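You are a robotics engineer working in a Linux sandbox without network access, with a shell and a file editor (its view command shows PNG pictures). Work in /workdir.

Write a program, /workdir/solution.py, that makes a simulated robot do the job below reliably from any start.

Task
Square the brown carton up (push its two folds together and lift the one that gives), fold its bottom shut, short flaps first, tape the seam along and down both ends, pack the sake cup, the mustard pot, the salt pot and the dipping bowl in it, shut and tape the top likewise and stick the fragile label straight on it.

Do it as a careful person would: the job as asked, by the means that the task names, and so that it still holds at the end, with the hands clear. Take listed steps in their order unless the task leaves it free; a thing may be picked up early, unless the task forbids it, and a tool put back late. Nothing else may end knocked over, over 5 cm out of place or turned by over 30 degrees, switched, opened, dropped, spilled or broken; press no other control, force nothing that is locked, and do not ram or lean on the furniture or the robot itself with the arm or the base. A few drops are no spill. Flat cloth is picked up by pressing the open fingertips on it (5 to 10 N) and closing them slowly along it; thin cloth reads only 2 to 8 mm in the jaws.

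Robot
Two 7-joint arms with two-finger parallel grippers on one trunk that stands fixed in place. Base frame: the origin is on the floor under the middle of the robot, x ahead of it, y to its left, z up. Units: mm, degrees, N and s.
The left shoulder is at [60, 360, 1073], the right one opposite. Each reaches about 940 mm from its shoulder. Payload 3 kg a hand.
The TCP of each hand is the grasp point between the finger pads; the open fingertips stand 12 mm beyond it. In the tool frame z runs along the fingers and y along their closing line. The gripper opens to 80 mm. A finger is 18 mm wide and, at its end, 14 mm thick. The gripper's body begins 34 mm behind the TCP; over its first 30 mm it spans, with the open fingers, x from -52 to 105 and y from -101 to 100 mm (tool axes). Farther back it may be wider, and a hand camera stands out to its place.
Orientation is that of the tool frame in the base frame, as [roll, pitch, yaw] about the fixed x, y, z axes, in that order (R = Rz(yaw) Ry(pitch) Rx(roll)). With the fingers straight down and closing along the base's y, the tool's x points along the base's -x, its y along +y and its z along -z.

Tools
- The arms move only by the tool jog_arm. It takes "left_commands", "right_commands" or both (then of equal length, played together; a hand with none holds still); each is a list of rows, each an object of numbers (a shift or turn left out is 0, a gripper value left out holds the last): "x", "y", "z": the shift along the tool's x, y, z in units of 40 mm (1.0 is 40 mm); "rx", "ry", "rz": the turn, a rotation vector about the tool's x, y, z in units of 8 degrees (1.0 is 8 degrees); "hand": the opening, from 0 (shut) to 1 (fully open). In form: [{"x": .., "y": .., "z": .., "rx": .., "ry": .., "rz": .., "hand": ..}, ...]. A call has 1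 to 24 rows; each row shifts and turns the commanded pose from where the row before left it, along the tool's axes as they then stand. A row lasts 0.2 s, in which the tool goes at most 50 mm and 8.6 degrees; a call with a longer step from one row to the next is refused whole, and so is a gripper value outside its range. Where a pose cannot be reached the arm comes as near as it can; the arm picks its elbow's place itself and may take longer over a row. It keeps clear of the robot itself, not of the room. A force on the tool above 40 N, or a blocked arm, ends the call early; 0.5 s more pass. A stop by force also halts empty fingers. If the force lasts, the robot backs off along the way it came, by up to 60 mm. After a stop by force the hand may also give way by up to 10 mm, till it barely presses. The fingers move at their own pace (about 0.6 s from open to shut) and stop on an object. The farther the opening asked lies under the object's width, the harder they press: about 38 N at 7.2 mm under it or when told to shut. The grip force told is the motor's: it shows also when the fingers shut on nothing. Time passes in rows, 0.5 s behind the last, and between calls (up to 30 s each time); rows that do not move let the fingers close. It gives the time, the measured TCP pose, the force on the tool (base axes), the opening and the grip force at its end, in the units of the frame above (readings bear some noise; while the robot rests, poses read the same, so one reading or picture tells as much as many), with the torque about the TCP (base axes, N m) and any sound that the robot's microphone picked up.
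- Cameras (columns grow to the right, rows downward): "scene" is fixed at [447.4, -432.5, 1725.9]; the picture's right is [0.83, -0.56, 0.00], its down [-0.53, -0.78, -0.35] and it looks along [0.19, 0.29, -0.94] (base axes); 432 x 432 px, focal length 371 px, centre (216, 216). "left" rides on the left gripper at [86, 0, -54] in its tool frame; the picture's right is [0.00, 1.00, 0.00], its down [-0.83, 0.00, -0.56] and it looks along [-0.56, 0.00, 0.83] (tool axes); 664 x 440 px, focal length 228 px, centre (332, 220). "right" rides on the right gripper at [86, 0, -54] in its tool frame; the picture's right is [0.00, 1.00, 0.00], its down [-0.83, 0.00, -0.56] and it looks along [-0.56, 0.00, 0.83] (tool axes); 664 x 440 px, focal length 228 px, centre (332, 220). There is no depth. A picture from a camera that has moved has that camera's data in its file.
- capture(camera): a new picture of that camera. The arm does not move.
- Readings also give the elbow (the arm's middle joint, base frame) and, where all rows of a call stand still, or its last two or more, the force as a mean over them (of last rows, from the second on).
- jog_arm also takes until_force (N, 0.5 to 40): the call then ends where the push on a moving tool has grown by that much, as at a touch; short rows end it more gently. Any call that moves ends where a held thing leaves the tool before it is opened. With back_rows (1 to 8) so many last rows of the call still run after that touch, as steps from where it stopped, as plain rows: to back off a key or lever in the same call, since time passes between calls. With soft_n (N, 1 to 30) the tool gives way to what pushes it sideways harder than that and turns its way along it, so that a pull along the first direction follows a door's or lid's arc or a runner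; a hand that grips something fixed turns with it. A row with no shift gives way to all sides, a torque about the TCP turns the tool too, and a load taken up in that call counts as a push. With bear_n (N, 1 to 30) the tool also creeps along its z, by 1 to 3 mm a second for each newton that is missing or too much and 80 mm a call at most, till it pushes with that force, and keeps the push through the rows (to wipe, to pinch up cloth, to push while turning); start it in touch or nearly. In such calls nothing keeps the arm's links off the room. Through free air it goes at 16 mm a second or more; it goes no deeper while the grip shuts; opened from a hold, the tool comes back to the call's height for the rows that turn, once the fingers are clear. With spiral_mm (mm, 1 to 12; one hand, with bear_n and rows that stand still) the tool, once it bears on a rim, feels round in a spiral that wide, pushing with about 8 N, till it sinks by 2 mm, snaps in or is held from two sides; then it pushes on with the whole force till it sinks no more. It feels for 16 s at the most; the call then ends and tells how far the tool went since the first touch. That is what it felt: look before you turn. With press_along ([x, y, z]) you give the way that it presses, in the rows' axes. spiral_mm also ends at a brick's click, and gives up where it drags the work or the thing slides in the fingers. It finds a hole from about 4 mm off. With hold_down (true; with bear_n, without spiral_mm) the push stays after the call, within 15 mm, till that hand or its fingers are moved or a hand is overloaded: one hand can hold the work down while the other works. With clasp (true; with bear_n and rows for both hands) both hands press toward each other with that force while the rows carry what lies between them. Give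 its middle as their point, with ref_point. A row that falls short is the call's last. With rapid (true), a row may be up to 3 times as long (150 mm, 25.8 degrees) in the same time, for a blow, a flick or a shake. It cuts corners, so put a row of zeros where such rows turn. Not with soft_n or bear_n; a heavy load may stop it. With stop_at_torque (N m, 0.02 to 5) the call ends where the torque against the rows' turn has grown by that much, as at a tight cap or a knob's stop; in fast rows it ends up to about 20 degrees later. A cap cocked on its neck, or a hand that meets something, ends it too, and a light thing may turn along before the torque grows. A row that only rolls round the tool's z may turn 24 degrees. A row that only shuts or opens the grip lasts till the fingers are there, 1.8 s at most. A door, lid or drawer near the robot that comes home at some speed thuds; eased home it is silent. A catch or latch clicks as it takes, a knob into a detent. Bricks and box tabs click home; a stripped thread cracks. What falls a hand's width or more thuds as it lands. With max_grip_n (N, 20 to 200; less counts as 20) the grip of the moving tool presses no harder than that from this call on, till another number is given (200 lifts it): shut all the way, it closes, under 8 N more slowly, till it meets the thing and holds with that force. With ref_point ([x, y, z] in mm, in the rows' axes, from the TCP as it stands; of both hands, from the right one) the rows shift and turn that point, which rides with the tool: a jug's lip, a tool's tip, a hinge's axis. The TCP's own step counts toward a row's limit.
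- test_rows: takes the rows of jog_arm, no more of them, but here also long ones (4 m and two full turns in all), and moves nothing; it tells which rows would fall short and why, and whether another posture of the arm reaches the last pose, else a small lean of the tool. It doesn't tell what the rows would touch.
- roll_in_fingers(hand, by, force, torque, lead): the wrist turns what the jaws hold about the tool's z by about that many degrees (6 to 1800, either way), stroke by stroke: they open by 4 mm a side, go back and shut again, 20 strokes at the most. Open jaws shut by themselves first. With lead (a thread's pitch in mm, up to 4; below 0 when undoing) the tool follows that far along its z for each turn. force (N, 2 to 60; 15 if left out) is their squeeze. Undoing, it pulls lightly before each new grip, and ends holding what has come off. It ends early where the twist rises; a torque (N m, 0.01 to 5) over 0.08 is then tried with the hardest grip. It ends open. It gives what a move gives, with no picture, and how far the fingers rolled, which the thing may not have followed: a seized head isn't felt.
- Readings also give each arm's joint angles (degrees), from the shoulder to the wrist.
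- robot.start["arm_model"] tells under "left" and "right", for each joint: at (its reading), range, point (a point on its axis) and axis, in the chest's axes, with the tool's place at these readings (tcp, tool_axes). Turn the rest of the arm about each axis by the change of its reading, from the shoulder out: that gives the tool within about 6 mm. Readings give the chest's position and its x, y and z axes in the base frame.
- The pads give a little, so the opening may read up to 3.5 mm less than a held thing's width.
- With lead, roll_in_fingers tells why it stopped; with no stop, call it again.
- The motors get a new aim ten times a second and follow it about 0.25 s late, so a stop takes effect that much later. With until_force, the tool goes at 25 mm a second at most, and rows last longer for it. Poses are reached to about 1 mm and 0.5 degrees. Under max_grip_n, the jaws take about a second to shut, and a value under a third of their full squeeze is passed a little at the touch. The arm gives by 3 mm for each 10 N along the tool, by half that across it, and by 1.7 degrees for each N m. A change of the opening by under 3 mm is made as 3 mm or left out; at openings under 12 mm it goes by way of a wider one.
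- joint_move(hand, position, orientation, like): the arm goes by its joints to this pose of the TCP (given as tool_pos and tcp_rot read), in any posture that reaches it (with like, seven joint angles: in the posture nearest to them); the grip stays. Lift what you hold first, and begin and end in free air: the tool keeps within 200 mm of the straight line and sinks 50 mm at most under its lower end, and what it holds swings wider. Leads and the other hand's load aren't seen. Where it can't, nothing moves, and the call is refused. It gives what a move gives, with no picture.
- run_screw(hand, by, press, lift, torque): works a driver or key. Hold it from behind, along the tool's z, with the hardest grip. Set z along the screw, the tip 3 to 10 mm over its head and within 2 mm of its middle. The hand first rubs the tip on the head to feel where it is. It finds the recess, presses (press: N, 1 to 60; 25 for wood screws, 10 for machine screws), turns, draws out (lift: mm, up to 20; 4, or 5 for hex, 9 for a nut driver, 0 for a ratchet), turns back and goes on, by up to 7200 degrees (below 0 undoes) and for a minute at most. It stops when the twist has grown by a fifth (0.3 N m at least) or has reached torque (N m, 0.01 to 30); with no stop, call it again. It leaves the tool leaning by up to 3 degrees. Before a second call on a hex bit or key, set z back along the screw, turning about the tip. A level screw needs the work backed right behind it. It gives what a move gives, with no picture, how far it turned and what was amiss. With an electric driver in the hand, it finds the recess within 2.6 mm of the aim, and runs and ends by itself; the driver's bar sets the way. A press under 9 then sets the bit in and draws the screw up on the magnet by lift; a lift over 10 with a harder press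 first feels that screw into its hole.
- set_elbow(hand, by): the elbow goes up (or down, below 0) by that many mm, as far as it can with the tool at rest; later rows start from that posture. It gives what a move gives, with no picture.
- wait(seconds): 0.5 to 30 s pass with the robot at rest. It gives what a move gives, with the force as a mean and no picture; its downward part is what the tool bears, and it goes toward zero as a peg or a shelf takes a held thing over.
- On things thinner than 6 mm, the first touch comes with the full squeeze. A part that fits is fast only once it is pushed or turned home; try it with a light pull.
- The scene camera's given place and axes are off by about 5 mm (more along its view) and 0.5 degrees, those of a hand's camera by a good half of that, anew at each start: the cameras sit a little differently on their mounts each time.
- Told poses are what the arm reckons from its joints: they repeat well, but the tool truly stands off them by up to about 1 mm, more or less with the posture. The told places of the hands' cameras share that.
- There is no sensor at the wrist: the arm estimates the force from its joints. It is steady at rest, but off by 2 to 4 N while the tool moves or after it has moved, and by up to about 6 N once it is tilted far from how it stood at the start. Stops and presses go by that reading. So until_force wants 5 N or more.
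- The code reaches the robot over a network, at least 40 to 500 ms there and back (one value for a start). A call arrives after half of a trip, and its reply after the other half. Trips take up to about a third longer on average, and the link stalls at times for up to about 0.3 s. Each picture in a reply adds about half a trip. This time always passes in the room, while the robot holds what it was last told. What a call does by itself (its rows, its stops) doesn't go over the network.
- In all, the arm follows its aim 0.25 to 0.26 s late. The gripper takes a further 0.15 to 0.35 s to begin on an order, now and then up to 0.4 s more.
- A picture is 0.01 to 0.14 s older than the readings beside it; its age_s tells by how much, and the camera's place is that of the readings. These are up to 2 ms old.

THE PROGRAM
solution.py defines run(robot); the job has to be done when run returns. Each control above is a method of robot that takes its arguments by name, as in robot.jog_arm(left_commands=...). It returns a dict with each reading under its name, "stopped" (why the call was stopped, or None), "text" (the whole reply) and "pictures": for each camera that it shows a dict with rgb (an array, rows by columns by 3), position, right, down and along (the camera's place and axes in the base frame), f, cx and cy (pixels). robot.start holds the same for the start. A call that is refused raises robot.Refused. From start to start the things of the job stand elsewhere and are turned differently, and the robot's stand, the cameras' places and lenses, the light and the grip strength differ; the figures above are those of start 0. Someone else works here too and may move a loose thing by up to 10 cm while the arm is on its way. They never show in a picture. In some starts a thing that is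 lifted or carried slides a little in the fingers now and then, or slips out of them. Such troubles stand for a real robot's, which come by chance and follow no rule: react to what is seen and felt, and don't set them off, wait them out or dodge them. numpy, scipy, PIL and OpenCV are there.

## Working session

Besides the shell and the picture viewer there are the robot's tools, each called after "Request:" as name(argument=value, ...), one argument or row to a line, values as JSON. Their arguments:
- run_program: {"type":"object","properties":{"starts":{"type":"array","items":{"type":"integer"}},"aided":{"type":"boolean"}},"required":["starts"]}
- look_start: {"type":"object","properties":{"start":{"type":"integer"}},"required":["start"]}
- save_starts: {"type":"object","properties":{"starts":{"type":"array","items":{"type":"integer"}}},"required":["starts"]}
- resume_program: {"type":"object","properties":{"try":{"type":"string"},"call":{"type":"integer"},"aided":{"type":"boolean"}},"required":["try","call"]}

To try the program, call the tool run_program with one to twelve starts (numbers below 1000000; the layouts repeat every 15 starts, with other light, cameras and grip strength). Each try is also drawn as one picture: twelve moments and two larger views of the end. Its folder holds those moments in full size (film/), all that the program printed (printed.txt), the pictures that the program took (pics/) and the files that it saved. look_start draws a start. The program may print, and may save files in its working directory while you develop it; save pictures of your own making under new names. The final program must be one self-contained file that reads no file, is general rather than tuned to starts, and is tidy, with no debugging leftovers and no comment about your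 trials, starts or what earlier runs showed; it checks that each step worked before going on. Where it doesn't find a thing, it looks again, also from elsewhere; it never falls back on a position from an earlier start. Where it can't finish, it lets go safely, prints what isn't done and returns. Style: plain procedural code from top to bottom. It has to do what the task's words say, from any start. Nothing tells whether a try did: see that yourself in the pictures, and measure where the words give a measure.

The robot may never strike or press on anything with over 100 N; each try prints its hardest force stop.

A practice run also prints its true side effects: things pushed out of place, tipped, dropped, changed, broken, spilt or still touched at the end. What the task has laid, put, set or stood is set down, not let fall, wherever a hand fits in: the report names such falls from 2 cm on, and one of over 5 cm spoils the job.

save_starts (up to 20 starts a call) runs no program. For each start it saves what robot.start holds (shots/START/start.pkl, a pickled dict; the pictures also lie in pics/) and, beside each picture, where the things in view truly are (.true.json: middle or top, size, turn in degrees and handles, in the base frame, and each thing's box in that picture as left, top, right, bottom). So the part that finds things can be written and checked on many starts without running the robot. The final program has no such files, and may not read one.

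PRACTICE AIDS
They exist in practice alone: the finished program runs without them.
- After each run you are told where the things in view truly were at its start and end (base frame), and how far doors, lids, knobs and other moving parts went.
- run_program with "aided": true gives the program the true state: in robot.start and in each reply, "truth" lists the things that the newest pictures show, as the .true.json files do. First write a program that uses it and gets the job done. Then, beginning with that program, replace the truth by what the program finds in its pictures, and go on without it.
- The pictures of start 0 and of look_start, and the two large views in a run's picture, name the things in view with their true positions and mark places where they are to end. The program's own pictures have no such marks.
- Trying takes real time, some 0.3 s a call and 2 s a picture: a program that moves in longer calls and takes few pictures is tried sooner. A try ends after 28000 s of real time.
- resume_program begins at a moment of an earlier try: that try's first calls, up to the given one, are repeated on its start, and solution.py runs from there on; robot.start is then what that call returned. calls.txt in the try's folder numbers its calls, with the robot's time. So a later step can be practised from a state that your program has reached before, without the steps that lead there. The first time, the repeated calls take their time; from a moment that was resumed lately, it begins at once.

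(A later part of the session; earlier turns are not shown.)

Request:
run_program(
  starts=[1,13,5,19,3],
  aided=true,
)

```text
start 1: the program ran to its end; ended at 686 s after 246 calls; force stops 0; side effects: none; picture: runs/084_start1/film.png
truly, at the start (base frame, mm): brown carton middle [714.0, -143.0, 742.0], turned -80.0 degrees; sake cup middle [595.0, 59.0, 760.0], turned -89.0 degrees; brown carton inside top [670.0, -151.0, 818.0], turned -80.0 degrees; mustard pot middle [776.0, 181.0, 761.0], turned 35.0 degrees; salt pot middle [687.0, 32.0, 759.0], turned -87.0 degrees; dipping bowl middle [888.0, -37.0, 757.0], turned 157.0 degrees; fragile label middle [903.0, 106.0, 815.0], turned -105.0 degrees; brown carton back bottom flap middle [653.0, -307.0, 751.0], turned to 0.0 degrees (shut 90.0, open 0.0); brown carton back wall middle [740.0, -291.0, 751.0], turned to 178.0 degrees (shut 90.0, open 0.0); brown carton front bottom flap middle [626.0, -159.0, 742.0], turned to 0.0 degrees (shut 90.0, open 0.0); brown carton left bottom flap middle [625.0, -129.0, 748.0], turned to 0.0 degrees (shut 90.0, open 0.0); brown carton left wall middle [708.0, -114.0, 748.0], turned to 2.0 degrees (shut 90.0, open 0.0); brown carton back top flap middle [828.0, -275.0, 751.0], turned to 0.0 degrees (shut 90.0, open 0.0); brown carton front top flap middle [801.0, -127.0, 742.0], turned to 0.0 degrees (shut 90.0, open 0.0); brown carton left top flap middle [792.0, -98.0, 748.0], turned to 0.0 degrees (shut 90.0, open 0.0)
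truly, at the end (base frame, mm): brown carton middle [714.0, -143.0, 742.0], turned -80.0 degrees; sake cup middle [595.0, 59.0, 760.0], turned -89.0 degrees; brown carton inside top [670.0, -151.0, 818.0], turned -80.0 degrees; mustard pot middle [716.0, 6.0, 761.0], turned -39.0 degrees; salt pot middle [739.0, 97.0, 759.0], turned 166.0 degrees; dipping bowl middle [659.0, 156.0, 757.0], turned 180.0 degrees; fragile label middle [903.0, 106.0, 815.0], turned -105.0 degrees; label feeder middle [928.0, 100.0, 777.0], turned -105.0 degrees; brown carton left top flap middle [792.0, -98.0, 748.0], turned to 0.0 degrees (shut 90.0, open 0.0); brown carton left wall middle [708.0, -114.0, 748.0], turned to 2.0 degrees (shut 90.0, open 0.0); brown carton front top flap middle [801.0, -127.0, 742.0], turned to 0.0 degrees (shut 90.0, open 0.0); brown carton left bottom flap middle [625.0, -129.0, 748.0], turned to 0.0 degrees (shut 90.0, open 0.0); brown carton front bottom flap middle [626.0, -159.0, 742.0], turned to 0.0 degrees (shut 90.0, open 0.0); brown carton back bottom flap middle [653.0, -307.0, 751.0], turned to 0.0 degrees (shut 90.0, open 0.0); brown carton back top flap middle [828.0, -275.0, 751.0], turned to 0.0 degrees (shut 90.0, open 0.0); brown carton back wall middle [740.0, -291.0, 751.0], turned to 178.0 degrees (shut 90.0, open 0.0)
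truly, parts that move: brown carton back bottom flap turns from 90 (shut) to 0 (open) degrees: 0 at the start, 0 to 0 on the way, 0 at the end; brown carton back wall turns from 90 (shut) to 0 (open) degrees: 178 at the start, 178 to 178 on the way, 178 at the end; brown carton front bottom flap turns from 90 (shut) to 0 (open) degrees: 0 at the start, 0 to 0 on the way, 0 at the end; brown carton left bottom flap turns from 90 (shut) to 0 (open) degrees: 0 at the start, 0 to 0 on the way, 0 at the end; brown carton left wall turns from 90 (shut) to 0 (open) degrees: 2 at the start, 2 to 2 on the way, 2 at the end; brown carton back top flap turns from 90 (shut) to 0 (open) degrees: 0 at the start, 0 to 0 on the way, 0 at the end; brown carton front top flap turns from 90 (shut) to 0 (open) degrees: 0 at the start, 0 to 0 on the way, 0 at the end; brown carton left top flap turns from 90 (shut) to 0 (open) degrees: 0 at the start, 0 to 0 on the way, 0 at the end
[0, 0, 0, 0] [6]
OK to tipping 246

start 13: the program ran to its end; ended at 544 s after 203 calls; force stops 0; side effects: none; picture: runs/084_start13/film.png
truly, at the start (base frame, mm): brown carton middle [731.0, -73.0, 742.0], turned -93.0 degrees; sake cup middle [625.0, 235.0, 760.0], turned 134.0 degrees; brown carton inside top [686.0, -71.0, 818.0], turned -93.0 degrees; mustard pot middle [718.0, 243.0, 761.0], turned -49.0 degrees; salt pot middle [894.0, 91.0, 759.0], turned -24.0 degrees; dipping bowl middle [649.0, 121.0, 757.0], turned 172.0 degrees; fragile label middle [862.0, 282.0, 815.0], turned -81.0 degrees; brown carton back bottom flap middle [634.0, -218.0, 751.0], turned to 0.0 degrees (shut 90.0, open 0.0); brown carton front bottom flap middle [642.0, -68.0,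 742.0], turned to 0.0 degrees (shut 90.0, open 0.0); brown carton left bottom flap middle [648.0, -39.0, 748.0], turned to 0.0 degrees (shut 90.0, open 0.0); brown carton back wall middle [723.0, -223.0, 751.0], turned to 178.0 degrees (shut 90.0, open 0.0); brown carton left wall middle [733.0, -43.0, 748.0], turned to 2.0 degrees (shut 90.0, open 0.0); brown carton back top flap middle [811.0, -228.0, 751.0], turned to 0.0 degrees (shut 90.0, open 0.0); label feeder middle [887.0, 286.0, 777.0], turned -81.0 degrees; brown carton left top flap middle [817.0, -48.0, 748.0], turned to 0.0 degrees (shut 90.0, open 0.0); brown carton front top flap middle [820.0, -78.0, 742.0], turned to 0.0 degrees (shut 90.0, open 0.0)
truly, at the end (base frame, mm): sake cup middle [726.0, 253.0, 760.0], turned -151.0 degrees; brown carton inside top [686.0, -71.0, 818.0], turned -93.0 degrees; mustard pot middle [788.0, 146.0, 761.0], turned -140.0 degrees; salt pot middle [894.0, 91.0, 759.0], turned -24.0 degrees; dipping bowl middle [715.0, 135.0, 757.0], turned -68.0 degrees; fragile label middle [862.0, 282.0, 815.0], turned -81.0 degrees; brown carton left wall middle [733.0, -43.0, 748.0], turned to 2.0 degrees (shut 90.0, open 0.0); brown carton left bottom flap middle [648.0, -39.0, 748.0], turned to 0.0 degrees (shut 90.0, open 0.0); brown carton left top flap middle [817.0, -48.0, 748.0], turned to 0.0 degrees (shut 90.0, open 0.0); brown carton front bottom flap middle [642.0, -68.0, 742.0], turned to 0.0 degrees (shut 90.0, open 0.0); brown carton front top flap middle [820.0, -78.0, 742.0], turned to 0.0 degrees (shut 90.0, open 0.0); label feeder middle [887.0, 286.0, 777.0], turned -81.0 degrees; brown carton back wall middle [723.0, -223.0, 751.0], turned to 178.0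 degrees (shut 90.0, open 0.0); brown carton back bottom flap middle [634.0, -218.0, 751.0], turned to 0.0 degrees (shut 90.0, open 0.0); brown carton back top flap middle [811.0, -228.0, 751.0], turned to 0.0 degrees (shut 90.0, open 0.0)
truly, parts that move: brown carton back bottom flap turns from 90 (shut) to 0 (open) degrees: 0 at the start, 0 to 0 on the way, 0 at the end; brown carton front bottom flap turns from 90 (shut) to 0 (open) degrees: 0 at the start, 0 to 0 on the way, 0 at the end; brown carton left bottom flap turns from 90 (shut) to 0 (open) degrees: 0 at the start, 0 to 0 on the way, 0 at the end; brown carton back wall turns from 90 (shut) to 0 (open) degrees: 178 at the start, 178 to 178 on the way, 178 at the end; brown carton left wall turns from 90 (shut) to 0 (open) degrees: 2 at the start, 2 to 2 on the way, 2 at the end; brown carton back top flap turns from 90 (shut) to 0 (open) degrees: 0 at the start, 0 to 0 on the way, 0 at the end; brown carton left top flap turns from 90 (shut) to 0 (open) degrees: 0 at the start, 0 to 0 on the way, 0 at the end; brown carton front top flap turns from 90 (shut) to 0 (open) degrees: 0 at the start, 0 to 0 on the way, 0 at the end
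[0, 0, 0, 0] [4]
OK to tipping 203

start 5: the program ran to its end; ended at 469 s after 176 calls; force stops 0; side effects: none; picture: runs/084_start5/film.png
truly, at the start (base frame, mm): brown carton middle [692.0, -90.0, 742.0], turned -97.0 degrees; sake cup middle [624.0, 100.0, 760.0], turned -112.0 degrees; brown carton inside top [648.0, -84.0, 818.0], turned -97.0 degrees; mustard pot middle [709.0, 166.0, 761.0], turned 99.0 degrees; salt pot middle [779.0, 75.0, 759.0], turned -42.0 degrees; dipping bowl middle [614.0, 308.0, 757.0], turned 28.0 degrees; fragile label middle [894.0, 219.0, 815.0], turned -106.0 degrees; brown carton back bottom flap middle [586.0, -228.0, 751.0], turned to 0.0 degrees (shut 90.0, open 0.0); brown carton back wall middle [674.0, -239.0, 751.0], turned to 178.0 degrees (shut 90.0, open 0.0); brown carton front bottom flap middle [604.0, -79.0, 742.0], turned to 0.0 degrees (shut 90.0, open 0.0); brown carton left bottom flap middle [611.0, -50.0, 748.0], turned to 0.0 degrees (shut 90.0, open 0.0); brown carton left wall middle [696.0, -60.0, 748.0], turned to 2.0 degrees (shut 90.0, open 0.0); brown carton back top flap middle [763.0, -249.0, 751.0], turned to 0.0 degrees (shut 90.0, open 0.0); brown carton front top flap middle [780.0, -100.0, 742.0], turned to 0.0 degrees (shut 90.0, open 0.0); brown carton left top flap middle [780.0, -70.0, 748.0], turned to 0.0 degrees (shut 90.0, open 0.0); red tape gun middle [771.0, -445.0, 769.0], turned 19.0 degrees
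truly, at the end (base frame, mm): brown carton middle [692.0, -90.0, 742.0], turned -97.0 degrees; sake cup middle [706.0, 210.0, 760.0], turned -103.0 degrees; brown carton inside top [648.0, -84.0, 818.0], turned -97.0 degrees; mustard pot middle [812.0, 144.0, 761.0], turned 7.0 degrees; salt pot middle [775.0, 67.0, 759.0], turned -80.0 degrees; dipping bowl middle [679.0, 106.0, 757.0], turned -75.0 degrees; fragile label middle [894.0, 219.0, 815.0], turned -106.0 degrees; brown carton left wall middle [696.0, -60.0, 748.0], turned to 2.0 degrees (shut 90.0, open 0.0); brown carton left top flap middle [780.0, -70.0, 748.0], turned to 0.0 degrees (shut 90.0, open 0.0); brown carton left bottom flap middle [611.0, -50.0, 748.0], turned to 0.0 degrees (shut 90.0, open 0.0); brown carton front top flap middle [780.0, -100.0, 742.0], turned to 0.0 degrees (shut 90.0, open 0.0); brown carton front bottom flap middle [604.0, -79.0, 742.0], turned to 0.0 degrees (shut 90.0, open 0.0); label feeder middle [919.0, 212.0, 777.0], turned -106.0 degrees; brown carton right bottom flap middle [586.0, -258.0, 744.0], turned to -0.0 degrees (shut 90.0, open 0.0); brown carton back bottom flap middle [586.0, -228.0, 751.0], turned to 0.0 degrees (shut 90.0, open 0.0); brown carton back wall middle [674.0, -239.0, 751.0], turned to 178.0 degrees (shut 90.0, open 0.0)
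truly, parts that move: brown carton back bottom flap turns from 90 (shut) to 0 (open) degrees: 0 at the start, 0 to 0 on the way, 0 at the end; brown carton back wall turns from 90 (shut) to 0 (open) degrees: 178 at the start, 178 to 178 on the way, 178 at the end; brown carton front bottom flap turns from 90 (shut) to 0 (open) degrees: 0 at the start, 0 to 0 on the way, 0 at the end; brown carton left bottom flap turns from 90 (shut) to 0 (open) degrees: 0 at the start, 0 to 0 on the way, 0 at the end; brown carton left wall turns from 90 (shut) to 0 (open) degrees: 2 at the start, 2 to 2 on the way, 2 at the end; brown carton back top flap turns from 90 (shut) to 0 (open) degrees: 0 at the start, 0 to 0 on the way, 0 at the end; brown carton front top flap turns from 90 (shut) to 0 (open) degrees: 0 at the start, 0 to 0 on the way, 0 at the end; brown carton left top flap turns from 90 (shut) to 0 (open) degrees: 0 at the start, 0 to 0 on the way, 0 at the end
[0, 0, 0, 0] [3]
OK to tipping 176

start 19: the program ran to its end; ended at 480 s after 183 calls; force stops 0; side effects: dipping bowl was let fall 3 cm into its place; picture: runs/084_start19/film.png
truly, at the start (base frame, mm): brown carton middle [740.0, 25.0, 742.0], turned -90.0 degrees; sake cup middle [583.0, 235.0, 760.0], turned -5.0 degrees; brown carton inside top [695.0, 25.0, 818.0], turned -90.0 degrees; mustard pot middle [771.0, 281.0, 761.0], turned 44.0 degrees; salt pot middle [793.0, 163.0, 759.0], turned -165.0 degrees; dipping bowl middle [798.0, 399.0, 757.0], turned 105.0 degrees; fragile label middle [860.0, 280.0, 815.0], turned -90.0 degrees; brown carton back bottom flap middle [651.0, -125.0, 751.0], turned to 0.0 degrees (shut 90.0, open 0.0); brown carton back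 wall middle [740.0, -125.0, 751.0], turned to 178.0 degrees (shut 90.0, open 0.0); brown carton back top flap middle [829.0, -125.0, 751.0], turned to 0.0 degrees (shut 90.0, open 0.0); brown carton front bottom flap middle [651.0, 25.0, 742.0], turned to 0.0 degrees (shut 90.0, open 0.0); brown carton left bottom flap middle [655.0, 55.0, 748.0], turned to 0.0 degrees (shut 90.0, open 0.0); brown carton left wall middle [740.0, 55.0, 748.0], turned to 2.0 degrees (shut 90.0, open 0.0); red tape gun middle [774.0, -391.0, 769.0], turned 10.0 degrees; label feeder middle [886.0, 280.0, 777.0], turned -90.0 degrees; brown carton front top flap middle [829.0, 25.0, 742.0], turned to 0.0 degrees (shut 90.0, open 0.0)
truly, at the end (base frame, mm): sake cup middle [676.0, 230.0, 760.0], turned 90.0 degrees; brown carton inside top [695.0, 25.0, 818.0], turned -90.0 degrees; mustard pot middle [770.0, 283.0, 761.0], turned 46.0 degrees; salt pot middle [672.0, 342.0, 759.0], turned 33.0 degrees; dipping bowl middle [787.0, 232.0, 763.0], turned 47.0 degrees; fragile label middle [860.0, 280.0, 815.0], turned -90.0 degrees; brown carton left wall middle [740.0, 55.0, 748.0], turned to 2.0 degrees (shut 90.0, open 0.0); brown carton left bottom flap middle [655.0, 55.0, 748.0], turned to 0.0 degrees (shut 90.0, open 0.0); brown carton front bottom flap middle [651.0, 25.0, 742.0], turned to 0.0 degrees (shut 90.0, open 0.0); brown carton left top flap middle [825.0, 55.0, 748.0], turned to 0.0 degrees (shut 90.0, open 0.0); brown carton front top flap middle [829.0, 25.0, 742.0], turned to 0.0 degrees (shut 90.0, open 0.0); brown carton back wall middle [740.0, -125.0, 751.0], turned to 178.0 degrees (shut 90.0, open 0.0); brown carton back bottom flap middle [651.0, -125.0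, 751.0], turned to 0.0 degrees (shut 90.0, open 0.0); brown carton back top flap middle [829.0, -125.0, 751.0], turned to 0.0 degrees (shut 90.0, open 0.0); brown carton right wall middle [740.0, -155.0, 744.0], turned to 2.0 degrees (shut 90.0, open 0.0); brown carton right bottom flap middle [655.0, -155.0, 744.0], turned to -0.0 degrees (shut 90.0, open 0.0)
truly, parts that move: brown carton back bottom flap turns from 90 (shut) to 0 (open) degrees: 0 at the start, 0 to 0 on the way, 0 at the end; brown carton back wall turns from 90 (shut) to 0 (open) degrees: 178 at the start, 178 to 178 on the way, 178 at the end; brown carton back top flap turns from 90 (shut) to 0 (open) degrees: 0 at the start, 0 to 0 on the way, 0 at the end; brown carton front bottom flap turns from 90 (shut) to 0 (open) degrees: 0 at the start, 0 to 0 on the way, 0 at the end; brown carton left bottom flap turns from 90 (shut) to 0 (open) degrees: 0 at the start, 0 to 0 on the way, 0 at the end; brown carton left wall turns from 90 (shut) to 0 (open) degrees: 2 at the start, 2 to 2 on the way, 2 at the end; brown carton front top flap turns from 90 (shut) to 0 (open) degrees: 0 at the start, 0 to 0 on the way, 0 at the end; brown carton left top flap turns from 90 (shut) to 0 (open) degrees: 0 at the start, 0 to 0 on the way, 0 at the end
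[32, 0, 0, 0] [5]
OK to tipping 183

start 3: the program ran to its end; ended at 533 s after 196 calls; force stops 0; side effects: none; picture: runs/084_start3/film.png
truly, at the start (base frame, mm): brown carton middle [712.0, -45.0, 742.0], turned -81.0 degrees; sake cup middle [661.0, 130.0, 760.0], turned 135.0 degrees; brown carton inside top [668.0, -52.0, 818.0], turned -81.0 degrees; mustard pot middle [667.0, 344.0, 761.0], turned -2.0 degrees; salt pot middle [657.0, 258.0, 759.0], turned -162.0 degrees; dipping bowl middle [762.0, 151.0, 757.0], turned 83.0 degrees; fragile label middle [864.0, 264.0, 815.0], turned -66.0 degrees; brown carton back bottom flap middle [648.0, -207.0, 751.0], turned to 0.0 degrees (shut 90.0, open 0.0); brown carton back wall middle [736.0, -193.0, 751.0], turned to 178.0 degrees (shut 90.0, open 0.0); brown carton front bottom flap middle [624.0, -59.0, 742.0], turned to 0.0 degrees (shut 90.0, open 0.0); brown carton left bottom flap middle [623.0, -29.0, 748.0], turned to 0.0 degrees (shut 90.0, open 0.0); brown carton left wall middle [707.0, -15.0, 748.0], turned to 2.0 degrees (shut 90.0, open 0.0); brown carton back top flap middle [824.0, -179.0, 751.0], turned to 0.0 degrees (shut 90.0, open 0.0); brown carton front top flap middle [800.0, -31.0, 742.0], turned to 0.0 degrees (shut 90.0, open 0.0); brown carton left top flap middle [791.0, -2.0, 748.0], turned to 0.0 degrees (shut 90.0, open 0.0); red tape gun middle [738.0, -480.0, 769.0], turned 14.0 degrees
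truly, at the end (base frame, mm): sake cup middle [641.0, 156.0, 760.0], turned 150.0 degrees; brown carton inside top [668.0, -52.0, 818.0], turned -81.0 degrees; mustard pot middle [849.0, 115.0, 761.0], turned -10.0 degrees; salt pot middle [711.0, 265.0, 759.0], turned -149.0 degrees; dipping bowl middle [750.0, 159.0, 757.0], turned 91.0 degrees; fragile label middle [864.0, 264.0, 815.0], turned -66.0 degrees; brown carton left wall middle [707.0, -15.0, 748.0], turned to 2.0 degrees (shut 90.0, open 0.0); brown carton left top flap middle [791.0, -2.0, 748.0], turned to 0.0 degrees (shut 90.0, open 0.0); brown carton front top flap middle [800.0, -31.0, 742.0], turned to 0.0 degrees (shut 90.0, open 0.0); brown carton left bottom flap middle [623.0, -29.0, 748.0], turned to 0.0 degrees (shut 90.0, open 0.0); brown carton front bottom flap middle [624.0, -59.0, 742.0], turned to 0.0 degrees (shut 90.0, open 0.0); label feeder middle [888.0, 275.0, 777.0], turned -66.0 degrees; brown carton back wall middle [736.0, -193.0, 751.0], turned to 178.0 degrees (shut 90.0, open 0.0); brown carton back top flap middle [824.0, -179.0, 751.0], turned to 0.0 degrees (shut 90.0, open 0.0); brown carton back bottom flap middle [648.0, -207.0, 751.0], turned to 0.0 degrees (shut 90.0, open 0.0); brown carton right wall middle [741.0, -223.0, 744.0], turned to 2.0 degrees (shut 90.0, open 0.0)
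truly, parts that move: brown carton back bottom flap turns from 90 (shut) to 0 (open) degrees: 0 at the start, 0 to 0 on the way, 0 at the end; brown carton back wall turns from 90 (shut) to 0 (open) degrees: 178 at the start, 178 to 178 on the way, 178 at the end; brown carton front bottom flap turns from 90 (shut) to 0 (open) degrees: 0 at the start, 0 to 0 on the way, 0 at the end; brown carton left bottom flap turns from 90 (shut) to 0 (open) degrees: 0 at the start, 0 to 0 on the way, 0 at the end; brown carton left wall turns from 90 (shut) to 0 (open) degrees: 2 at the start, 2 to 2 on the way, 2 at the end; brown carton back top flap turns from 90 (shut) to 0 (open) degrees: 0 at the start, 0 to 0 on the way, 0 at the end; brown carton front top flap turns from 90 (shut) to 0 (open) degrees: 0 at the start, 0 to 0 on the way, 0 at the end; brown carton left top flap turns from 90 (shut) to 0 (open) degrees: 0 at the start, 0 to 0 on the way, 0 at the end
[0, 0, 0, 0] [5]
OK to tipping 196
```

```bash
cd /workdir/dev; grep -h -E "CASE|find_fallen_pot|TIPPED" ../runs/084_start{1,13,5,19,3}/log.txt | sed -E "s/\{'name.*'centre': (\[[^]]*\]).*'tilt': ([0-9]+).*/\1 t\2/" | cut -c1-120 | grep -v TIPPED | paste - - | cut -c1-190; grep -n -E "bowl" ../runs/084_start19/log.txt | tail -14 | cut -c1-150
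```

```text
CASE mustard pot [775.0, 45.0, 768.0] t90	   find_fallen_pot ['mustard pot'] -> (([773.6,  45.5,   0. ]), ([-0.9, -0.5,  0. ]))
CASE salt pot [712.0, 33.0, 767.0] t90	   find_fallen_pot ['salt pot'] -> (([711. ,  33.9,   0. ]), ([-0.9, -0.5,  0. ]))
CASE dipping bowl [681.0, 171.0, 768.0] t90	   find_fallen_pot ['dipping bowl'] -> (([678.5, 172. ,   0. ]), ([-0.9, -0.5,  0. ]))
CASE mustard pot [689.0, 17.0, 768.0] t90	   find_fallen_pot ['mustard pot'] -> (([688.5,  16.4,   0. ]), ([-0.5,  0.9,  0. ]))
CASE mustard pot [713.0, -1.0, 761.0] t180	   find_fallen_pot ['mustard pot'] -> (([710.,   2.,   0.]), ([-0., -0., -1.]))
CASE mustard pot [683.0, 3.0, 766.0] t55	   find_fallen_pot ['mustard pot'] -> (([681.6,   4.8,   0. ]), ([-0.4,  0.7,  0.6]))
CASE sake cup [724.0, 215.0, 766.0] t90	   find_fallen_pot ['sake cup'] -> (([723.4, 214.4,   0. ]), ([-1.,  0.,  0.]))
CASE dipping bowl [671.0, 144.0, 768.0] t90	   find_fallen_pot ['dipping bowl'] -> (([670.2, 142.9,   0. ]), ([-1.,  0.,  0.]))
CASE mustard pot [782.0, 89.0, 768.0] t90	   find_fallen_pot ['mustard pot'] -> (([781.2,  88.4,   0. ]), ([-0.7, -0.7,  0. ]))
CASE sake cup [716.0, 220.0, 766.0] t90	   find_fallen_pot ['sake cup'] -> (([714.9, 218. ,   0. ]), ([-0.9, -0.5,  0. ]))
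CASE sake cup [711.0, 247.0, 766.0] t90	   find_fallen_pot ['sake cup'] -> (([709.9, 246.6,   0. ]), ([-0.9, -0.5,  0. ]))
CASE dipping bowl [671.0, 78.0, 768.0] t90	   find_fallen_pot ['dipping bowl'] -> (([668.8,  77.6,   0. ]), ([-1.,  0.,  0.]))
CASE sake cup [732.0, 197.0, 765.0] t90	   find_fallen_pot ['sake cup'] -> (([729.9, 195.4,   0. ]), ([-1. , -0.3,  0. ]))
CASE salt pot [762.0, 144.0, 763.0] t166	   find_fallen_pot ['salt pot'] -> (([756., 148.,   0.]), ([-0., -0., -1.]))
CASE salt pot [779.0, 179.0, 768.0] t90	   find_fallen_pot ['salt pot'] -> (([777.8, 179.5,   0. ]), ([0.7, 0.7, 0. ]))
CASE salt pot [660.0, 311.0, 764.0] t43	   find_fallen_pot ['salt pot'] -> (([661.1, 307. ,   0. ]), ([-0.6,  0.6,  0.6]))
CASE dipping bowl [721.0, 192.0, 768.0] t90	   find_fallen_pot ['dipping bowl'] -> (([719.6, 191.9,   0. ]), ([-1. , -0.3,  0. ]))
CASE sake cup [681.0, 203.0, 765.0] t90	   find_fallen_pot ['sake cup'] -> (([679.5, 201.6,   0. ]), ([-1.,  0.,  0.]))
CASE salt pot [701.0, 101.0, 768.0] t90	   find_fallen_pot ['salt pot'] -> (([698.9, 100.1,   0. ]), ([ 0.3, -1. ,  0. ]))
CASE dipping bowl [787.0, 139.0, 768.0] t90	   find_fallen_pot ['dipping bowl'] -> (([784.9, 139.2,   0. ]), ([-0.9, -0.5,  0. ]))
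CASE mustard pot [848.0, 139.0, 768.0] t90	   find_fallen_pot ['mustard pot'] -> (([845.4, 141. ,   0. ]), ([-0.9, -0.5,  0. ]))
CASE salt pot [728.0, 243.0, 768.0] t90	   find_fallen_pot ['salt pot'] -> (([726.4, 242.9,   0. ]), ([-1. , -0.3,  0. ]))
CASE dipping bowl [767.0, 174.0, 768.0] t90	   find_fallen_pot ['dipping bowl'] -> (([765.1, 173.9,   0. ]), ([-0.7, -0.7,  0. ]))
158:111 tipping:14 R[1,0,0]w53  C[740,25,742]/-90/0 lw=2 bowl[706,192,883]t79
159:112 tipping:14 R[0,0,2]w53  C[740,25,742]/-90/0 lw=2 bowl[707,189,824]t82
160:113 tipping:15 R[-1,1,1]w53  C[740,25,742]/-90/0 lw=2 bowl[723,195,768]t82
161:114 leave_pot:1 R[-1,1,1]w70  C[740,25,742]/-90/0 lw=2 bowl[721,192,768]t90
163:TIPPED dipping bowl
173:   find_pot ['dipping bowl'] -> None
177:CASE dipping bowl {'name': 'dipping bowl', 'centre': [721.0, 192.0, 768.0], 'size': [55.0, 55.0, 35.0], 'yaw': -75.0, 'tilt': 90, 'foot_top_z': [7
178:   find_fallen_pot ['dipping bowl'] -> (([719.6, 191.9,   0. ]), ([-1. , -0.3,  0. ]))
185:131 grip_pot:4 R[0,2,2]w54  C[740,25,742]/-90/0 lw=2 bowl[720,193,767]t90
186:132 grip_pot:6 R[0,2,2]w38 stopped in row 6 (right hand): the held thing left the tool; the commanded pose is now the measured one C[740,25,742]/-
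187:133 leave_pot:1 R[0,2,2]w69  C[740,25,742]/-90/0 lw=2 bowl[787,232,763]t32
198:   find_pot ['dipping bowl'] -> [788.2 225.5   0. ]
228:   find_pot ['dipping bowl'] -> [788.  225.5   0. ]
252:   find_pot ['dipping bowl'] -> [787.5 224.2   0. ]
```

```bash
cd /workdir; rm -rf src_084; cp -r src src_084; dev/build; df -h /workdir | tail -1
```

```text
built 1760
/dev/vda        252G  2.4G   79G   3% /
```

Request:
run_program(
  starts=[45,46,47,48,49,50,52,53,55,56,58,59],
  aided=true,
)

```text
start 45: the program ran to its end; ended at 1072 s after 412 calls; force stops 0; side effects: none; picture: runs/085_start45/film.png
truly, at the start (base frame, mm): brown carton middle [759.0, -274.0, 742.0], turned -83.0 degrees; sake cup middle [710.0, 59.0, 760.0], turned 129.0 degrees; brown carton inside top [715.0, -280.0, 818.0], turned -83.0 degrees; mustard pot middle [655.0, 155.0, 761.0], turned -132.0 degrees; salt pot middle [787.0, -99.0, 759.0], turned -110.0 degrees; dipping bowl middle [639.0, -90.0, 757.0], turned -165.0 degrees; fragile label middle [831.0, 96.0, 815.0], turned -88.0 degrees; brown carton back bottom flap middle [689.0, -434.0, 751.0], turned to 0.0 degrees (shut 90.0, open 0.0); brown carton front bottom flap middle [671.0, -285.0, 742.0], turned to 0.0 degrees (shut 90.0, open 0.0); brown carton left bottom flap middle [671.0, -255.0, 748.0], turned to 0.0 degrees (shut 90.0, open 0.0); brown carton back wall middle [777.0, -423.0, 751.0], turned to 178.0 degrees (shut 90.0, open 0.0); brown carton left wall middle [755.0, -244.0, 748.0], turned to 2.0 degrees (shut 90.0, open 0.0); brown carton back top flap middle [866.0, -412.0, 751.0], turned to 0.0 degrees (shut 90.0, open 0.0); brown carton front top flap middle [847.0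, -263.0, 742.0], turned to 0.0 degrees (shut 90.0, open 0.0); brown carton left top flap middle [839.0, -234.0, 748.0], turned to 0.0 degrees (shut 90.0, open 0.0)
truly, at the end (base frame, mm): brown carton middle [652.0, -250.0, 792.0], turned 160.0 degrees; fragile label middle [684.0, -141.0, 845.0], turned -111.0 degrees; red tape gun middle [891.0, -601.0, 769.0], turned -3.0 degrees; brown carton right top flap middle [612.0, -152.0, 839.0], turned to 89.9 degrees (shut 90.0, open 0.0); brown carton back top flap middle [687.0, -140.0, 843.0], turned to 90.2 degrees (shut 90.0, open 0.0); brown carton right wall middle [576.0, -140.0, 792.0], turned to 87.8 degrees (shut 90.0, open 0.0); brown carton front top flap middle [666.0, -214.0, 843.0], turned to 90.2 degrees (shut 90.0, open 0.0); brown carton back wall middle [701.0, -104.0, 792.0], turned to 92.2 degrees (shut 90.0, open 0.0); brown carton left wall middle [777.0, -214.0, 792.0], turned to 87.8 degrees (shut 90.0, open 0.0); scrap crock middle [1170.0, -600.0, 824.0], turned -90.0 degrees; label feeder middle [857.0, 97.0, 777.0], turned -88.0 degrees
truly, parts that move: brown carton back bottom flap turns from 90 (shut) to 0 (open) degrees: 0 at the start, -0.3 to 90.3 on the way, 90 at the end; brown carton front bottom flap turns from 90 (shut) to 0 (open) degrees: 0 at the start, -0.3 to 90.3 on the way, 90 at the end; brown carton left bottom flap turns from 90 (shut) to 0 (open) degrees: 0 at the start, 0 to 147.5 on the way, 89.7 at the end; brown carton back wall turns from 90 (shut) to 0 (open) degrees: 178 at the start, 45.5 to 178 on the way, 92.2 at the end; brown carton left wall turns from 90 (shut) to 0 (open) degrees: 2 at the start, 2 to 134.5 on the way, 87.8 at the end; brown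 carton back top flap turns from 90 (shut) to 0 (open) degrees: 0 at the start, -88.9 to 90.3 on the way, 90.2 at the end; brown carton front top flap turns from 90 (shut) to 0 (open) degrees: 0 at the start, -87.3 to 90.3 on the way, 90.2 at the end; brown carton left top flap turns from 90 (shut) to 0 (open) degrees: 0 at the start, -59.5 to 124.5 on the way, 89.9 at the end
OK to return_gun 412

start 46: the program ran to its end; ended at 1082 s after 409 calls; force stops 0; side effects: none; picture: runs/085_start46/film.png
truly, at the start (base frame, mm): brown carton middle [714.0, -143.0, 742.0], turned -80.0 degrees; sake cup middle [595.0, 59.0, 760.0], turned -89.0 degrees; brown carton inside top [670.0, -151.0, 818.0], turned -80.0 degrees; mustard pot middle [776.0, 181.0, 761.0], turned 35.0 degrees; salt pot middle [687.0, 32.0, 759.0], turned -87.0 degrees; dipping bowl middle [888.0, -37.0, 757.0], turned 157.0 degrees; fragile label middle [903.0, 106.0, 815.0], turned -105.0 degrees; brown carton back bottom flap middle [653.0, -307.0, 751.0], turned to 0.0 degrees (shut 90.0, open 0.0); brown carton back wall middle [740.0, -291.0, 751.0], turned to 178.0 degrees (shut 90.0, open 0.0); brown carton front bottom flap middle [626.0, -159.0, 742.0], turned to 0.0 degrees (shut 90.0, open 0.0); brown carton left bottom flap middle [625.0, -129.0, 748.0], turned to 0.0 degrees (shut 90.0, open 0.0); brown carton back top flap middle [828.0, -275.0, 751.0], turned to 0.0 degrees (shut 90.0, open 0.0); brown carton left wall middle [708.0, -114.0, 748.0], turned to 2.0 degrees (shut 90.0, open 0.0); brown carton front top flap middle [801.0, -127.0, 742.0], turned to 0.0 degrees (shut 90.0, open 0.0); brown carton left top flap middle [792.0, -98.0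, 748.0], turned to 0.0 degrees (shut 90.0, open 0.0); red tape gun middle [855.0, -586.0, 769.0], turned -14.0 degrees
truly, at the end (base frame, mm): brown carton middle [651.0, -250.0, 792.0], turned 159.0 degrees; fragile label middle [684.0, -141.0, 845.0], turned -110.0 degrees; red tape gun middle [854.0, -585.0, 769.0], turned -14.0 degrees; brown carton right top flap middle [611.0, -151.0, 839.0], turned to 89.9 degrees (shut 90.0, open 0.0); brown carton back top flap middle [686.0, -140.0, 843.0], turned to 90.2 degrees (shut 90.0, open 0.0); brown carton right wall middle [575.0, -139.0, 792.0], turned to 87.6 degrees (shut 90.0, open 0.0); brown carton front top flap middle [664.0, -214.0, 843.0], turned to 90.2 degrees (shut 90.0, open 0.0); brown carton back wall middle [700.0, -104.0, 792.0], turned to 92.4 degrees (shut 90.0, open 0.0); brown carton left wall middle [775.0, -215.0, 792.0], turned to 87.6 degrees (shut 90.0, open 0.0); brown carton front bottom flap middle [664.0, -214.0, 742.0], turned to 90.0 degrees (shut 90.0, open 0.0); scrap crock middle [1170.0, -600.0, 824.0], turned -90.0 degrees; carton leaflet middle [1043.0, -242.0, 873.0], turned -92.0 degrees
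truly, parts that move: brown carton back bottom flap turns from 90 (shut) to 0 (open) degrees: 0 at the start, -0.4 to 90.3 on the way, 90 at the end; brown carton back wall turns from 90 (shut) to 0 (open) degrees: 178 at the start, 45.8 to 178 on the way, 92.4 at the end; brown carton front bottom flap turns from 90 (shut) to 0 (open) degrees: 0 at the start, -0.2 to 90.3 on the way, 90 at the end; brown carton left bottom flap turns from 90 (shut) to 0 (open) degrees: 0 at the start, 0 to 143.5 on the way, 89.7 at the end; brown carton back top flap turns from 90 (shut) to 0 (open) degrees: 0 at the start, -88.3 to 90.3 on the way, 90.2 at the end; brown carton left wall turns from 90 (shut) to 0 (open) degrees: 2 at the start, 2 to 134.2 on the way, 87.6 at the end; brown carton front top flap turns from 90 (shut) to 0 (open) degrees: 0 at the start, -88.5 to 90.5 on the way, 90.2 at the end; brown carton left top flap turns from 90 (shut) to 0 (open) degrees: 0 at the start, -59.6 to 126.6 on the way, 89.9 at the end
OK to return_gun 409

start 47: the program ran to its end; ended at 1283 s after 414 calls; force stops 0; side effects: pk carton back top is still touched; pk carton front top is still touched; picture: runs/085_start47/film.png
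truly, at the start (base frame, mm): brown carton middle [712.0, -91.0, 742.0], turned -84.0 degrees; sake cup middle [866.0, 35.0, 760.0], turned 104.0 degrees; brown carton inside top [668.0, -95.0, 818.0], turned -84.0 degrees; mustard pot middle [576.0, 194.0, 761.0], turned -72.0 degrees; salt pot middle [733.0, 301.0, 759.0], turned 41.0 degrees; dipping bowl middle [766.0, 90.0, 757.0], turned -19.0 degrees; fragile label middle [887.0, 215.0, 815.0], turned -108.0 degrees; brown carton back bottom flap middle [641.0, -249.0, 751.0], turned to 0.0 degrees (shut 90.0, open 0.0); brown carton front bottom flap middle [624.0, -100.0, 742.0], turned to 0.0 degrees (shut 90.0, open 0.0); brown carton left bottom flap middle [625.0, -70.0, 748.0], turned to 0.0 degrees (shut 90.0, open 0.0); brown carton back wall middle [729.0, -240.0, 751.0], turned to 178.0 degrees (shut 90.0, open 0.0); brown carton left wall middle [709.0, -61.0, 748.0], turned to 2.0 degrees (shut 90.0, open 0.0); brown carton back top flap middle [817.0, -230.0, 751.0], turned to 0.0 degrees (shut 90.0, open 0.0); brown carton front top flap middle [801.0, -81.0, 742.0], turned to 0.0 degrees (shut 90.0, open 0.0); brown carton left top flap middle [794.0, -51.0, 748.0], turned to 0.0 degrees (shut 90.0, open 0.0); red tape gun middle [755.0, -463.0, 769.0], turned 10.0 degrees
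truly, at the end (base frame, mm): brown carton middle [650.0, -251.0, 792.0], turned 160.0 degrees; salt pot middle [683.0, -151.0, 763.0], turned 95.0 degrees; fragile label middle [887.0, 215.0, 815.0], turned -108.0 degrees; brown carton right top flap middle [609.0, -153.0, 839.0], turned to 89.7 degrees (shut 90.0, open 0.0); brown carton back top flap middle [683.0, -140.0, 844.0], turned to 88.4 degrees (shut 90.0, open 0.0); brown carton front top flap middle [663.0, -215.0, 844.0], turned to 88.4 degrees (shut 90.0, open 0.0); brown carton right wall middle [572.0, -141.0, 792.0], turned to 87.5 degrees (shut 90.0, open 0.0); brown carton right bottom flap middle [609.0, -153.0, 745.0], turned to 89.7 degrees (shut 90.0, open 0.0); brown carton back wall middle [696.0, -104.0, 792.0], turned to 92.5 degrees (shut 90.0, open 0.0); brown carton left top flap middle [737.0, -202.0, 839.0], turned to 89.7 degrees (shut 90.0, open 0.0); brown carton back bottom flap middle [683.0, -140.0, 742.0], turned to 90.0 degrees (shut 90.0, open 0.0); red tape gun middle [748.0, -518.0, 786.0], turned 21.0 degrees
truly, parts that move: brown carton back bottom flap turns from 90 (shut) to 0 (open) degrees: 0 at the start, -0.7 to 90.3 on the way, 90 at the end; brown carton front bottom flap turns from 90 (shut) to 0 (open) degrees: 0 at the start, 0 to 90.3 on the way, 90 at the end; brown carton left bottom flap turns from 90 (shut) to 0 (open) degrees: 0 at the start, 0 to 147.5 on the way, 89.7 at the end; brown carton back wall turns from 90 (shut) to 0 (open) degrees: 178 at the start, 45.4 to 178 on the way, 92.5 at the end; brown carton left wall turns from 90 (shut) to 0 (open) degrees: 2 at the start, 2 to 134.6 on the way, 87.5 at the end; brown carton back top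 flap turns from 90 (shut) to 0 (open) degrees: 0 at the start, -89 to 90.3 on the way, 88.4 at the end; brown carton front top flap turns from 90 (shut) to 0 (open) degrees: 0 at the start, -88.9 to 90.5 on the way, 88.4 at the end; brown carton left top flap turns from 90 (shut) to 0 (open) degrees: 0 at the start, -60.9 to 126.7 on the way, 89.7 at the end
FAILED in tape_top 411 RuntimeError('the tape gun fell and could not be got back')

start 48: the program ran to its end; ended at 1120 s after 408 calls; force stops 0; side effects: none; picture: runs/085_start48/film.png
truly, at the start (base frame, mm): brown carton middle [712.0, -45.0, 742.0], turned -81.0 degrees; sake cup middle [661.0, 130.0, 760.0], turned 135.0 degrees; brown carton inside top [668.0, -52.0, 818.0], turned -81.0 degrees; mustard pot middle [667.0, 344.0, 761.0], turned -2.0 degrees; salt pot middle [657.0, 258.0, 759.0], turned -162.0 degrees; dipping bowl middle [762.0, 151.0, 757.0], turned 83.0 degrees; fragile label middle [864.0, 264.0, 815.0], turned -66.0 degrees; brown carton back bottom flap middle [648.0, -207.0, 751.0], turned to 0.0 degrees (shut 90.0, open 0.0); brown carton front bottom flap middle [624.0, -59.0, 742.0], turned to 0.0 degrees (shut 90.0, open 0.0); brown carton left bottom flap middle [623.0, -29.0, 748.0], turned to 0.0 degrees (shut 90.0, open 0.0); brown carton back wall middle [736.0, -193.0, 751.0], turned to 178.0 degrees (shut 90.0, open 0.0); brown carton left wall middle [707.0, -15.0, 748.0], turned to 2.0 degrees (shut 90.0, open 0.0); brown carton back top flap middle [824.0, -179.0, 751.0], turned to 0.0 degrees (shut 90.0, open 0.0); brown carton front top flap middle [800.0, -31.0, 742.0], turned to 0.0 degrees (shut 90.0, open 0.0); brown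 carton left top flap middle [791.0, -2.0, 748.0], turned to 0.0 degrees (shut 90.0, open 0.0); label feeder middle [888.0, 275.0, 777.0], turned -66.0 degrees
truly, at the end (base frame, mm): brown carton middle [652.0, -253.0, 792.0], turned 159.0 degrees; fragile label middle [686.0, -146.0, 845.0], turned -112.0 degrees; red tape gun middle [739.0, -457.0, 769.0], turned 14.0 degrees; brown carton front top flap middle [666.0, -217.0, 843.0], turned to 90.2 degrees (shut 90.0, open 0.0); brown carton right top flap middle [613.0, -154.0, 839.0], turned to 89.9 degrees (shut 90.0, open 0.0); brown carton back top flap middle [687.0, -143.0, 843.0], turned to 90.2 degrees (shut 90.0, open 0.0); brown carton left top flap middle [740.0, -206.0, 839.0], turned to 89.9 degrees (shut 90.0, open 0.0); brown carton right wall middle [577.0, -142.0, 792.0], turned to 87.5 degrees (shut 90.0, open 0.0); brown carton left wall middle [776.0, -218.0, 792.0], turned to 87.5 degrees (shut 90.0, open 0.0); brown carton back wall middle [701.0, -107.0, 792.0], turned to 92.5 degrees (shut 90.0, open 0.0)
truly, parts that move: brown carton back bottom flap turns from 90 (shut) to 0 (open) degrees: 0 at the start, -0.7 to 90.3 on the way, 90 at the end; brown carton front bottom flap turns from 90 (shut) to 0 (open) degrees: 0 at the start, -0.4 to 90.3 on the way, 90 at the end; brown carton left bottom flap turns from 90 (shut) to 0 (open) degrees: 0 at the start, 0 to 145 on the way, 89.7 at the end; brown carton back wall turns from 90 (shut) to 0 (open) degrees: 178 at the start, 45.6 to 178 on the way, 92.5 at the end; brown carton left wall turns from 90 (shut) to 0 (open) degrees: 2 at the start, 2 to 134.4 on the way, 87.5 at the end; brown carton back top flap turns from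 90 (shut) to 0 (open) degrees: 0 at the start, -89.1 to 90.3 on the way, 90.2 at the end; brown carton front top flap turns from 90 (shut) to 0 (open) degrees: 0 at the start, -89.6 to 90.3 on the way, 90.2 at the end; brown carton left top flap turns from 90 (shut) to 0 (open) degrees: 0 at the start, -58.7 to 126.7 on the way, 89.9 at the end
OK to return_gun 408

start 49: the program ran to its end; ended at 1272 s after 486 calls; force stops 0; side effects: none; picture: runs/085_start49/film.png
truly, at the start (base frame, mm): brown carton middle [740.0, 25.0, 742.0], turned -90.0 degrees; sake cup middle [583.0, 235.0, 760.0], turned -5.0 degrees; brown carton inside top [695.0, 25.0, 818.0], turned -90.0 degrees; mustard pot middle [771.0, 281.0, 761.0], turned 44.0 degrees; salt pot middle [793.0, 163.0, 759.0], turned -165.0 degrees; dipping bowl middle [798.0, 399.0, 757.0], turned 105.0 degrees; fragile label middle [860.0, 280.0, 815.0], turned -90.0 degrees; brown carton back bottom flap middle [651.0, -125.0, 751.0], turned to 0.0 degrees (shut 90.0, open 0.0); brown carton back wall middle [740.0, -125.0, 751.0], turned to 178.0 degrees (shut 90.0, open 0.0); brown carton front bottom flap middle [651.0, 25.0, 742.0], turned to 0.0 degrees (shut 90.0, open 0.0); brown carton back top flap middle [829.0, -125.0, 751.0], turned to 0.0 degrees (shut 90.0, open 0.0); brown carton left bottom flap middle [655.0, 55.0, 748.0], turned to 0.0 degrees (shut 90.0, open 0.0); red tape gun middle [774.0, -391.0, 769.0], turned 10.0 degrees; brown carton left wall middle [740.0, 55.0, 748.0], turned to 2.0 degrees (shut 90.0, open 0.0); brown carton front top flap middle [829.0, 25.0, 742.0], turned to 0.0 degrees (shut 90.0, open 0.0); brown carton left top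 flap middle [825.0, 55.0, 748.0], turned to 0.0 degrees (shut 90.0, open 0.0)
truly, at the end (base frame, mm): brown carton middle [651.0, -249.0, 792.0], turned 161.0 degrees; fragile label middle [692.0, -143.0, 845.0], turned -109.0 degrees; red tape gun middle [773.0, -391.0, 769.0], turned 10.0 degrees; brown carton front top flap middle [663.0, -213.0, 843.0], turned to 90.1 degrees (shut 90.0, open 0.0); brown carton left top flap middle [741.0, -199.0, 839.0], turned to 89.8 degrees (shut 90.0, open 0.0); brown carton left wall middle [777.0, -212.0, 792.0], turned to 89.8 degrees (shut 90.0, open 0.0); brown carton right top flap middle [611.0, -154.0, 839.0], turned to 89.8 degrees (shut 90.0, open 0.0); brown carton back top flap middle [689.0, -140.0, 843.0], turned to 90.0 degrees (shut 90.0, open 0.0); brown carton right wall middle [575.0, -141.0, 792.0], turned to 89.8 degrees (shut 90.0, open 0.0); brown carton back wall middle [701.0, -104.0, 792.0], turned to 90.2 degrees (shut 90.0, open 0.0)
truly, parts that move: brown carton back bottom flap turns from 90 (shut) to 0 (open) degrees: 0 at the start, -0.1 to 90.3 on the way, 90 at the end; brown carton back wall turns from 90 (shut) to 0 (open) degrees: 178 at the start, 45.6 to 178 on the way, 90.2 at the end; brown carton front bottom flap turns from 90 (shut) to 0 (open) degrees: 0 at the start, -0.1 to 90.3 on the way, 90 at the end; brown carton back top flap turns from 90 (shut) to 0 (open) degrees: 0 at the start, -88.6 to 90.3 on the way, 90 at the end; brown carton left bottom flap turns from 90 (shut) to 0 (open) degrees: 0 at the start, 0 to 145.8 on the way, 89.7 at the end; brown carton left wall turns from 90 (shut) to 0 (open) degrees: 2 at the start, 2 to 134.4 on the way, 89.8 at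 the end; brown carton front top flap turns from 90 (shut) to 0 (open) degrees: 0 at the start, -88.4 to 90.7 on the way, 90.1 at the end; brown carton left top flap turns from 90 (shut) to 0 (open) degrees: 0 at the start, -59.3 to 124.9 on the way, 89.8 at the end
OK to return_gun 486

start 50: the program ran to its end; ended at 726 s after 265 calls; force stops 0; side effects: pk dip broken; pk dip was dropped, not set down; dipping bowl was let fall 6077 cm into its place; picture: runs/085_start50/film.png
truly, at the start (base frame, mm): brown carton middle [692.0, -90.0, 742.0], turned -97.0 degrees; sake cup middle [624.0, 100.0, 760.0], turned -112.0 degrees; brown carton inside top [648.0, -84.0, 818.0], turned -97.0 degrees; mustard pot middle [709.0, 166.0, 761.0], turned 99.0 degrees; salt pot middle [779.0, 75.0, 759.0], turned -42.0 degrees; dipping bowl middle [614.0, 308.0, 757.0], turned 28.0 degrees; fragile label middle [894.0, 219.0, 815.0], turned -106.0 degrees; brown carton back bottom flap middle [586.0, -228.0, 751.0], turned to 0.0 degrees (shut 90.0, open 0.0); brown carton front bottom flap middle [604.0, -79.0, 742.0], turned to 0.0 degrees (shut 90.0, open 0.0); brown carton left bottom flap middle [611.0, -50.0, 748.0], turned to 0.0 degrees (shut 90.0, open 0.0); brown carton back wall middle [674.0, -239.0, 751.0], turned to 178.0 degrees (shut 90.0, open 0.0); brown carton left wall middle [696.0, -60.0, 748.0], turned to 2.0 degrees (shut 90.0, open 0.0); brown carton back top flap middle [763.0, -249.0, 751.0], turned to 0.0 degrees (shut 90.0, open 0.0); brown carton left top flap middle [780.0, -70.0, 748.0], turned to 0.0 degrees (shut 90.0, open 0.0); brown carton front top flap middle [780.0, -100.0, 742.0], turned to 0.0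 degrees (shut 90.0, open 0.0)
truly, at the end (base frame, mm): brown carton middle [607.0, -225.0, 792.0], turned 85.0 degrees; sake cup middle [711.0, 100.0, 760.0], turned -114.0 degrees; brown carton inside top [683.0, -232.0, 748.0], turned 85.0 degrees; mustard pot middle [709.0, 166.0, 761.0], turned 99.0 degrees; salt pot middle [798.0, 108.0, 759.0], turned -28.0 degrees; dipping bowl middle [-1734.0, 9855.0, -60004.0], turned 103.0 degrees; fragile label middle [894.0, 219.0, 815.0], turned -106.0 degrees; brown carton right top flap middle [694.0, -105.0, 873.0], turned to -26.7 degrees (shut 90.0, open 0.0); brown carton right wall middle [693.0, -123.0, 792.0], turned to 87.5 degrees (shut 90.0, open 0.0); brown carton left top flap middle [673.0, -353.0, 873.0], turned to -27.8 degrees (shut 90.0, open 0.0); brown carton front top flap middle [580.0, -223.0, 870.0], turned to -44.2 degrees (shut 90.0, open 0.0); brown carton back top flap middle [787.0, -235.0, 870.0], turned to -44.5 degrees (shut 90.0, open 0.0); label feeder middle [919.0, 212.0, 777.0], turned -106.0 degrees; brown carton right bottom flap middle [691.0, -161.0, 746.0], turned to 89.9 degrees (shut 90.0, open 0.0); brown carton back wall middle [760.0, -233.0, 792.0], turned to 92.5 degrees (shut 90.0, open 0.0); brown carton left wall middle [674.0, -335.0, 792.0], turned to 87.5 degrees (shut 90.0, open 0.0)
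truly, parts that move: brown carton back bottom flap turns from 90 (shut) to 0 (open) degrees: 0 at the start, -1.4 to 90.3 on the way, 90.2 at the end; brown carton front bottom flap turns from 90 (shut) to 0 (open) degrees: 0 at the start, -0.2 to 90.3 on the way, 90.1 at the end; brown carton left bottom flap turns from 90 (shut) to 0 (open) degrees: 0 at the start, 0 to 147.5 on the way, 89.9 at the end; brown carton back wall turns from 90 (shut) to 0 (open) degrees: 178 at the start, 45.5 to 178 on the way, 92.5 at the end; brown carton left wall turns from 90 (shut) to 0 (open) degrees: 2 at the start, 2 to 134.5 on the way, 87.5 at the end; brown carton back top flap turns from 90 (shut) to 0 (open) degrees: 0 at the start, -89.1 to 1 on the way, -44.5 at the end; brown carton left top flap turns from 90 (shut) to 0 (open) degrees: 0 at the start, -59.4 to 0.2 on the way, -27.8 at the end; brown carton front top flap turns from 90 (shut) to 0 (open) degrees: 0 at the start, -88.1 to 1.1 on the way, -44.2 at the end
FAILED in pack_pots 262 RuntimeError("the dipping bowl doesn't stand anywhere in sight")

start 52: the program ran to its end; ended at 550 s after 199 calls; force stops 0; side effects: none; picture: runs/085_start52/film.png
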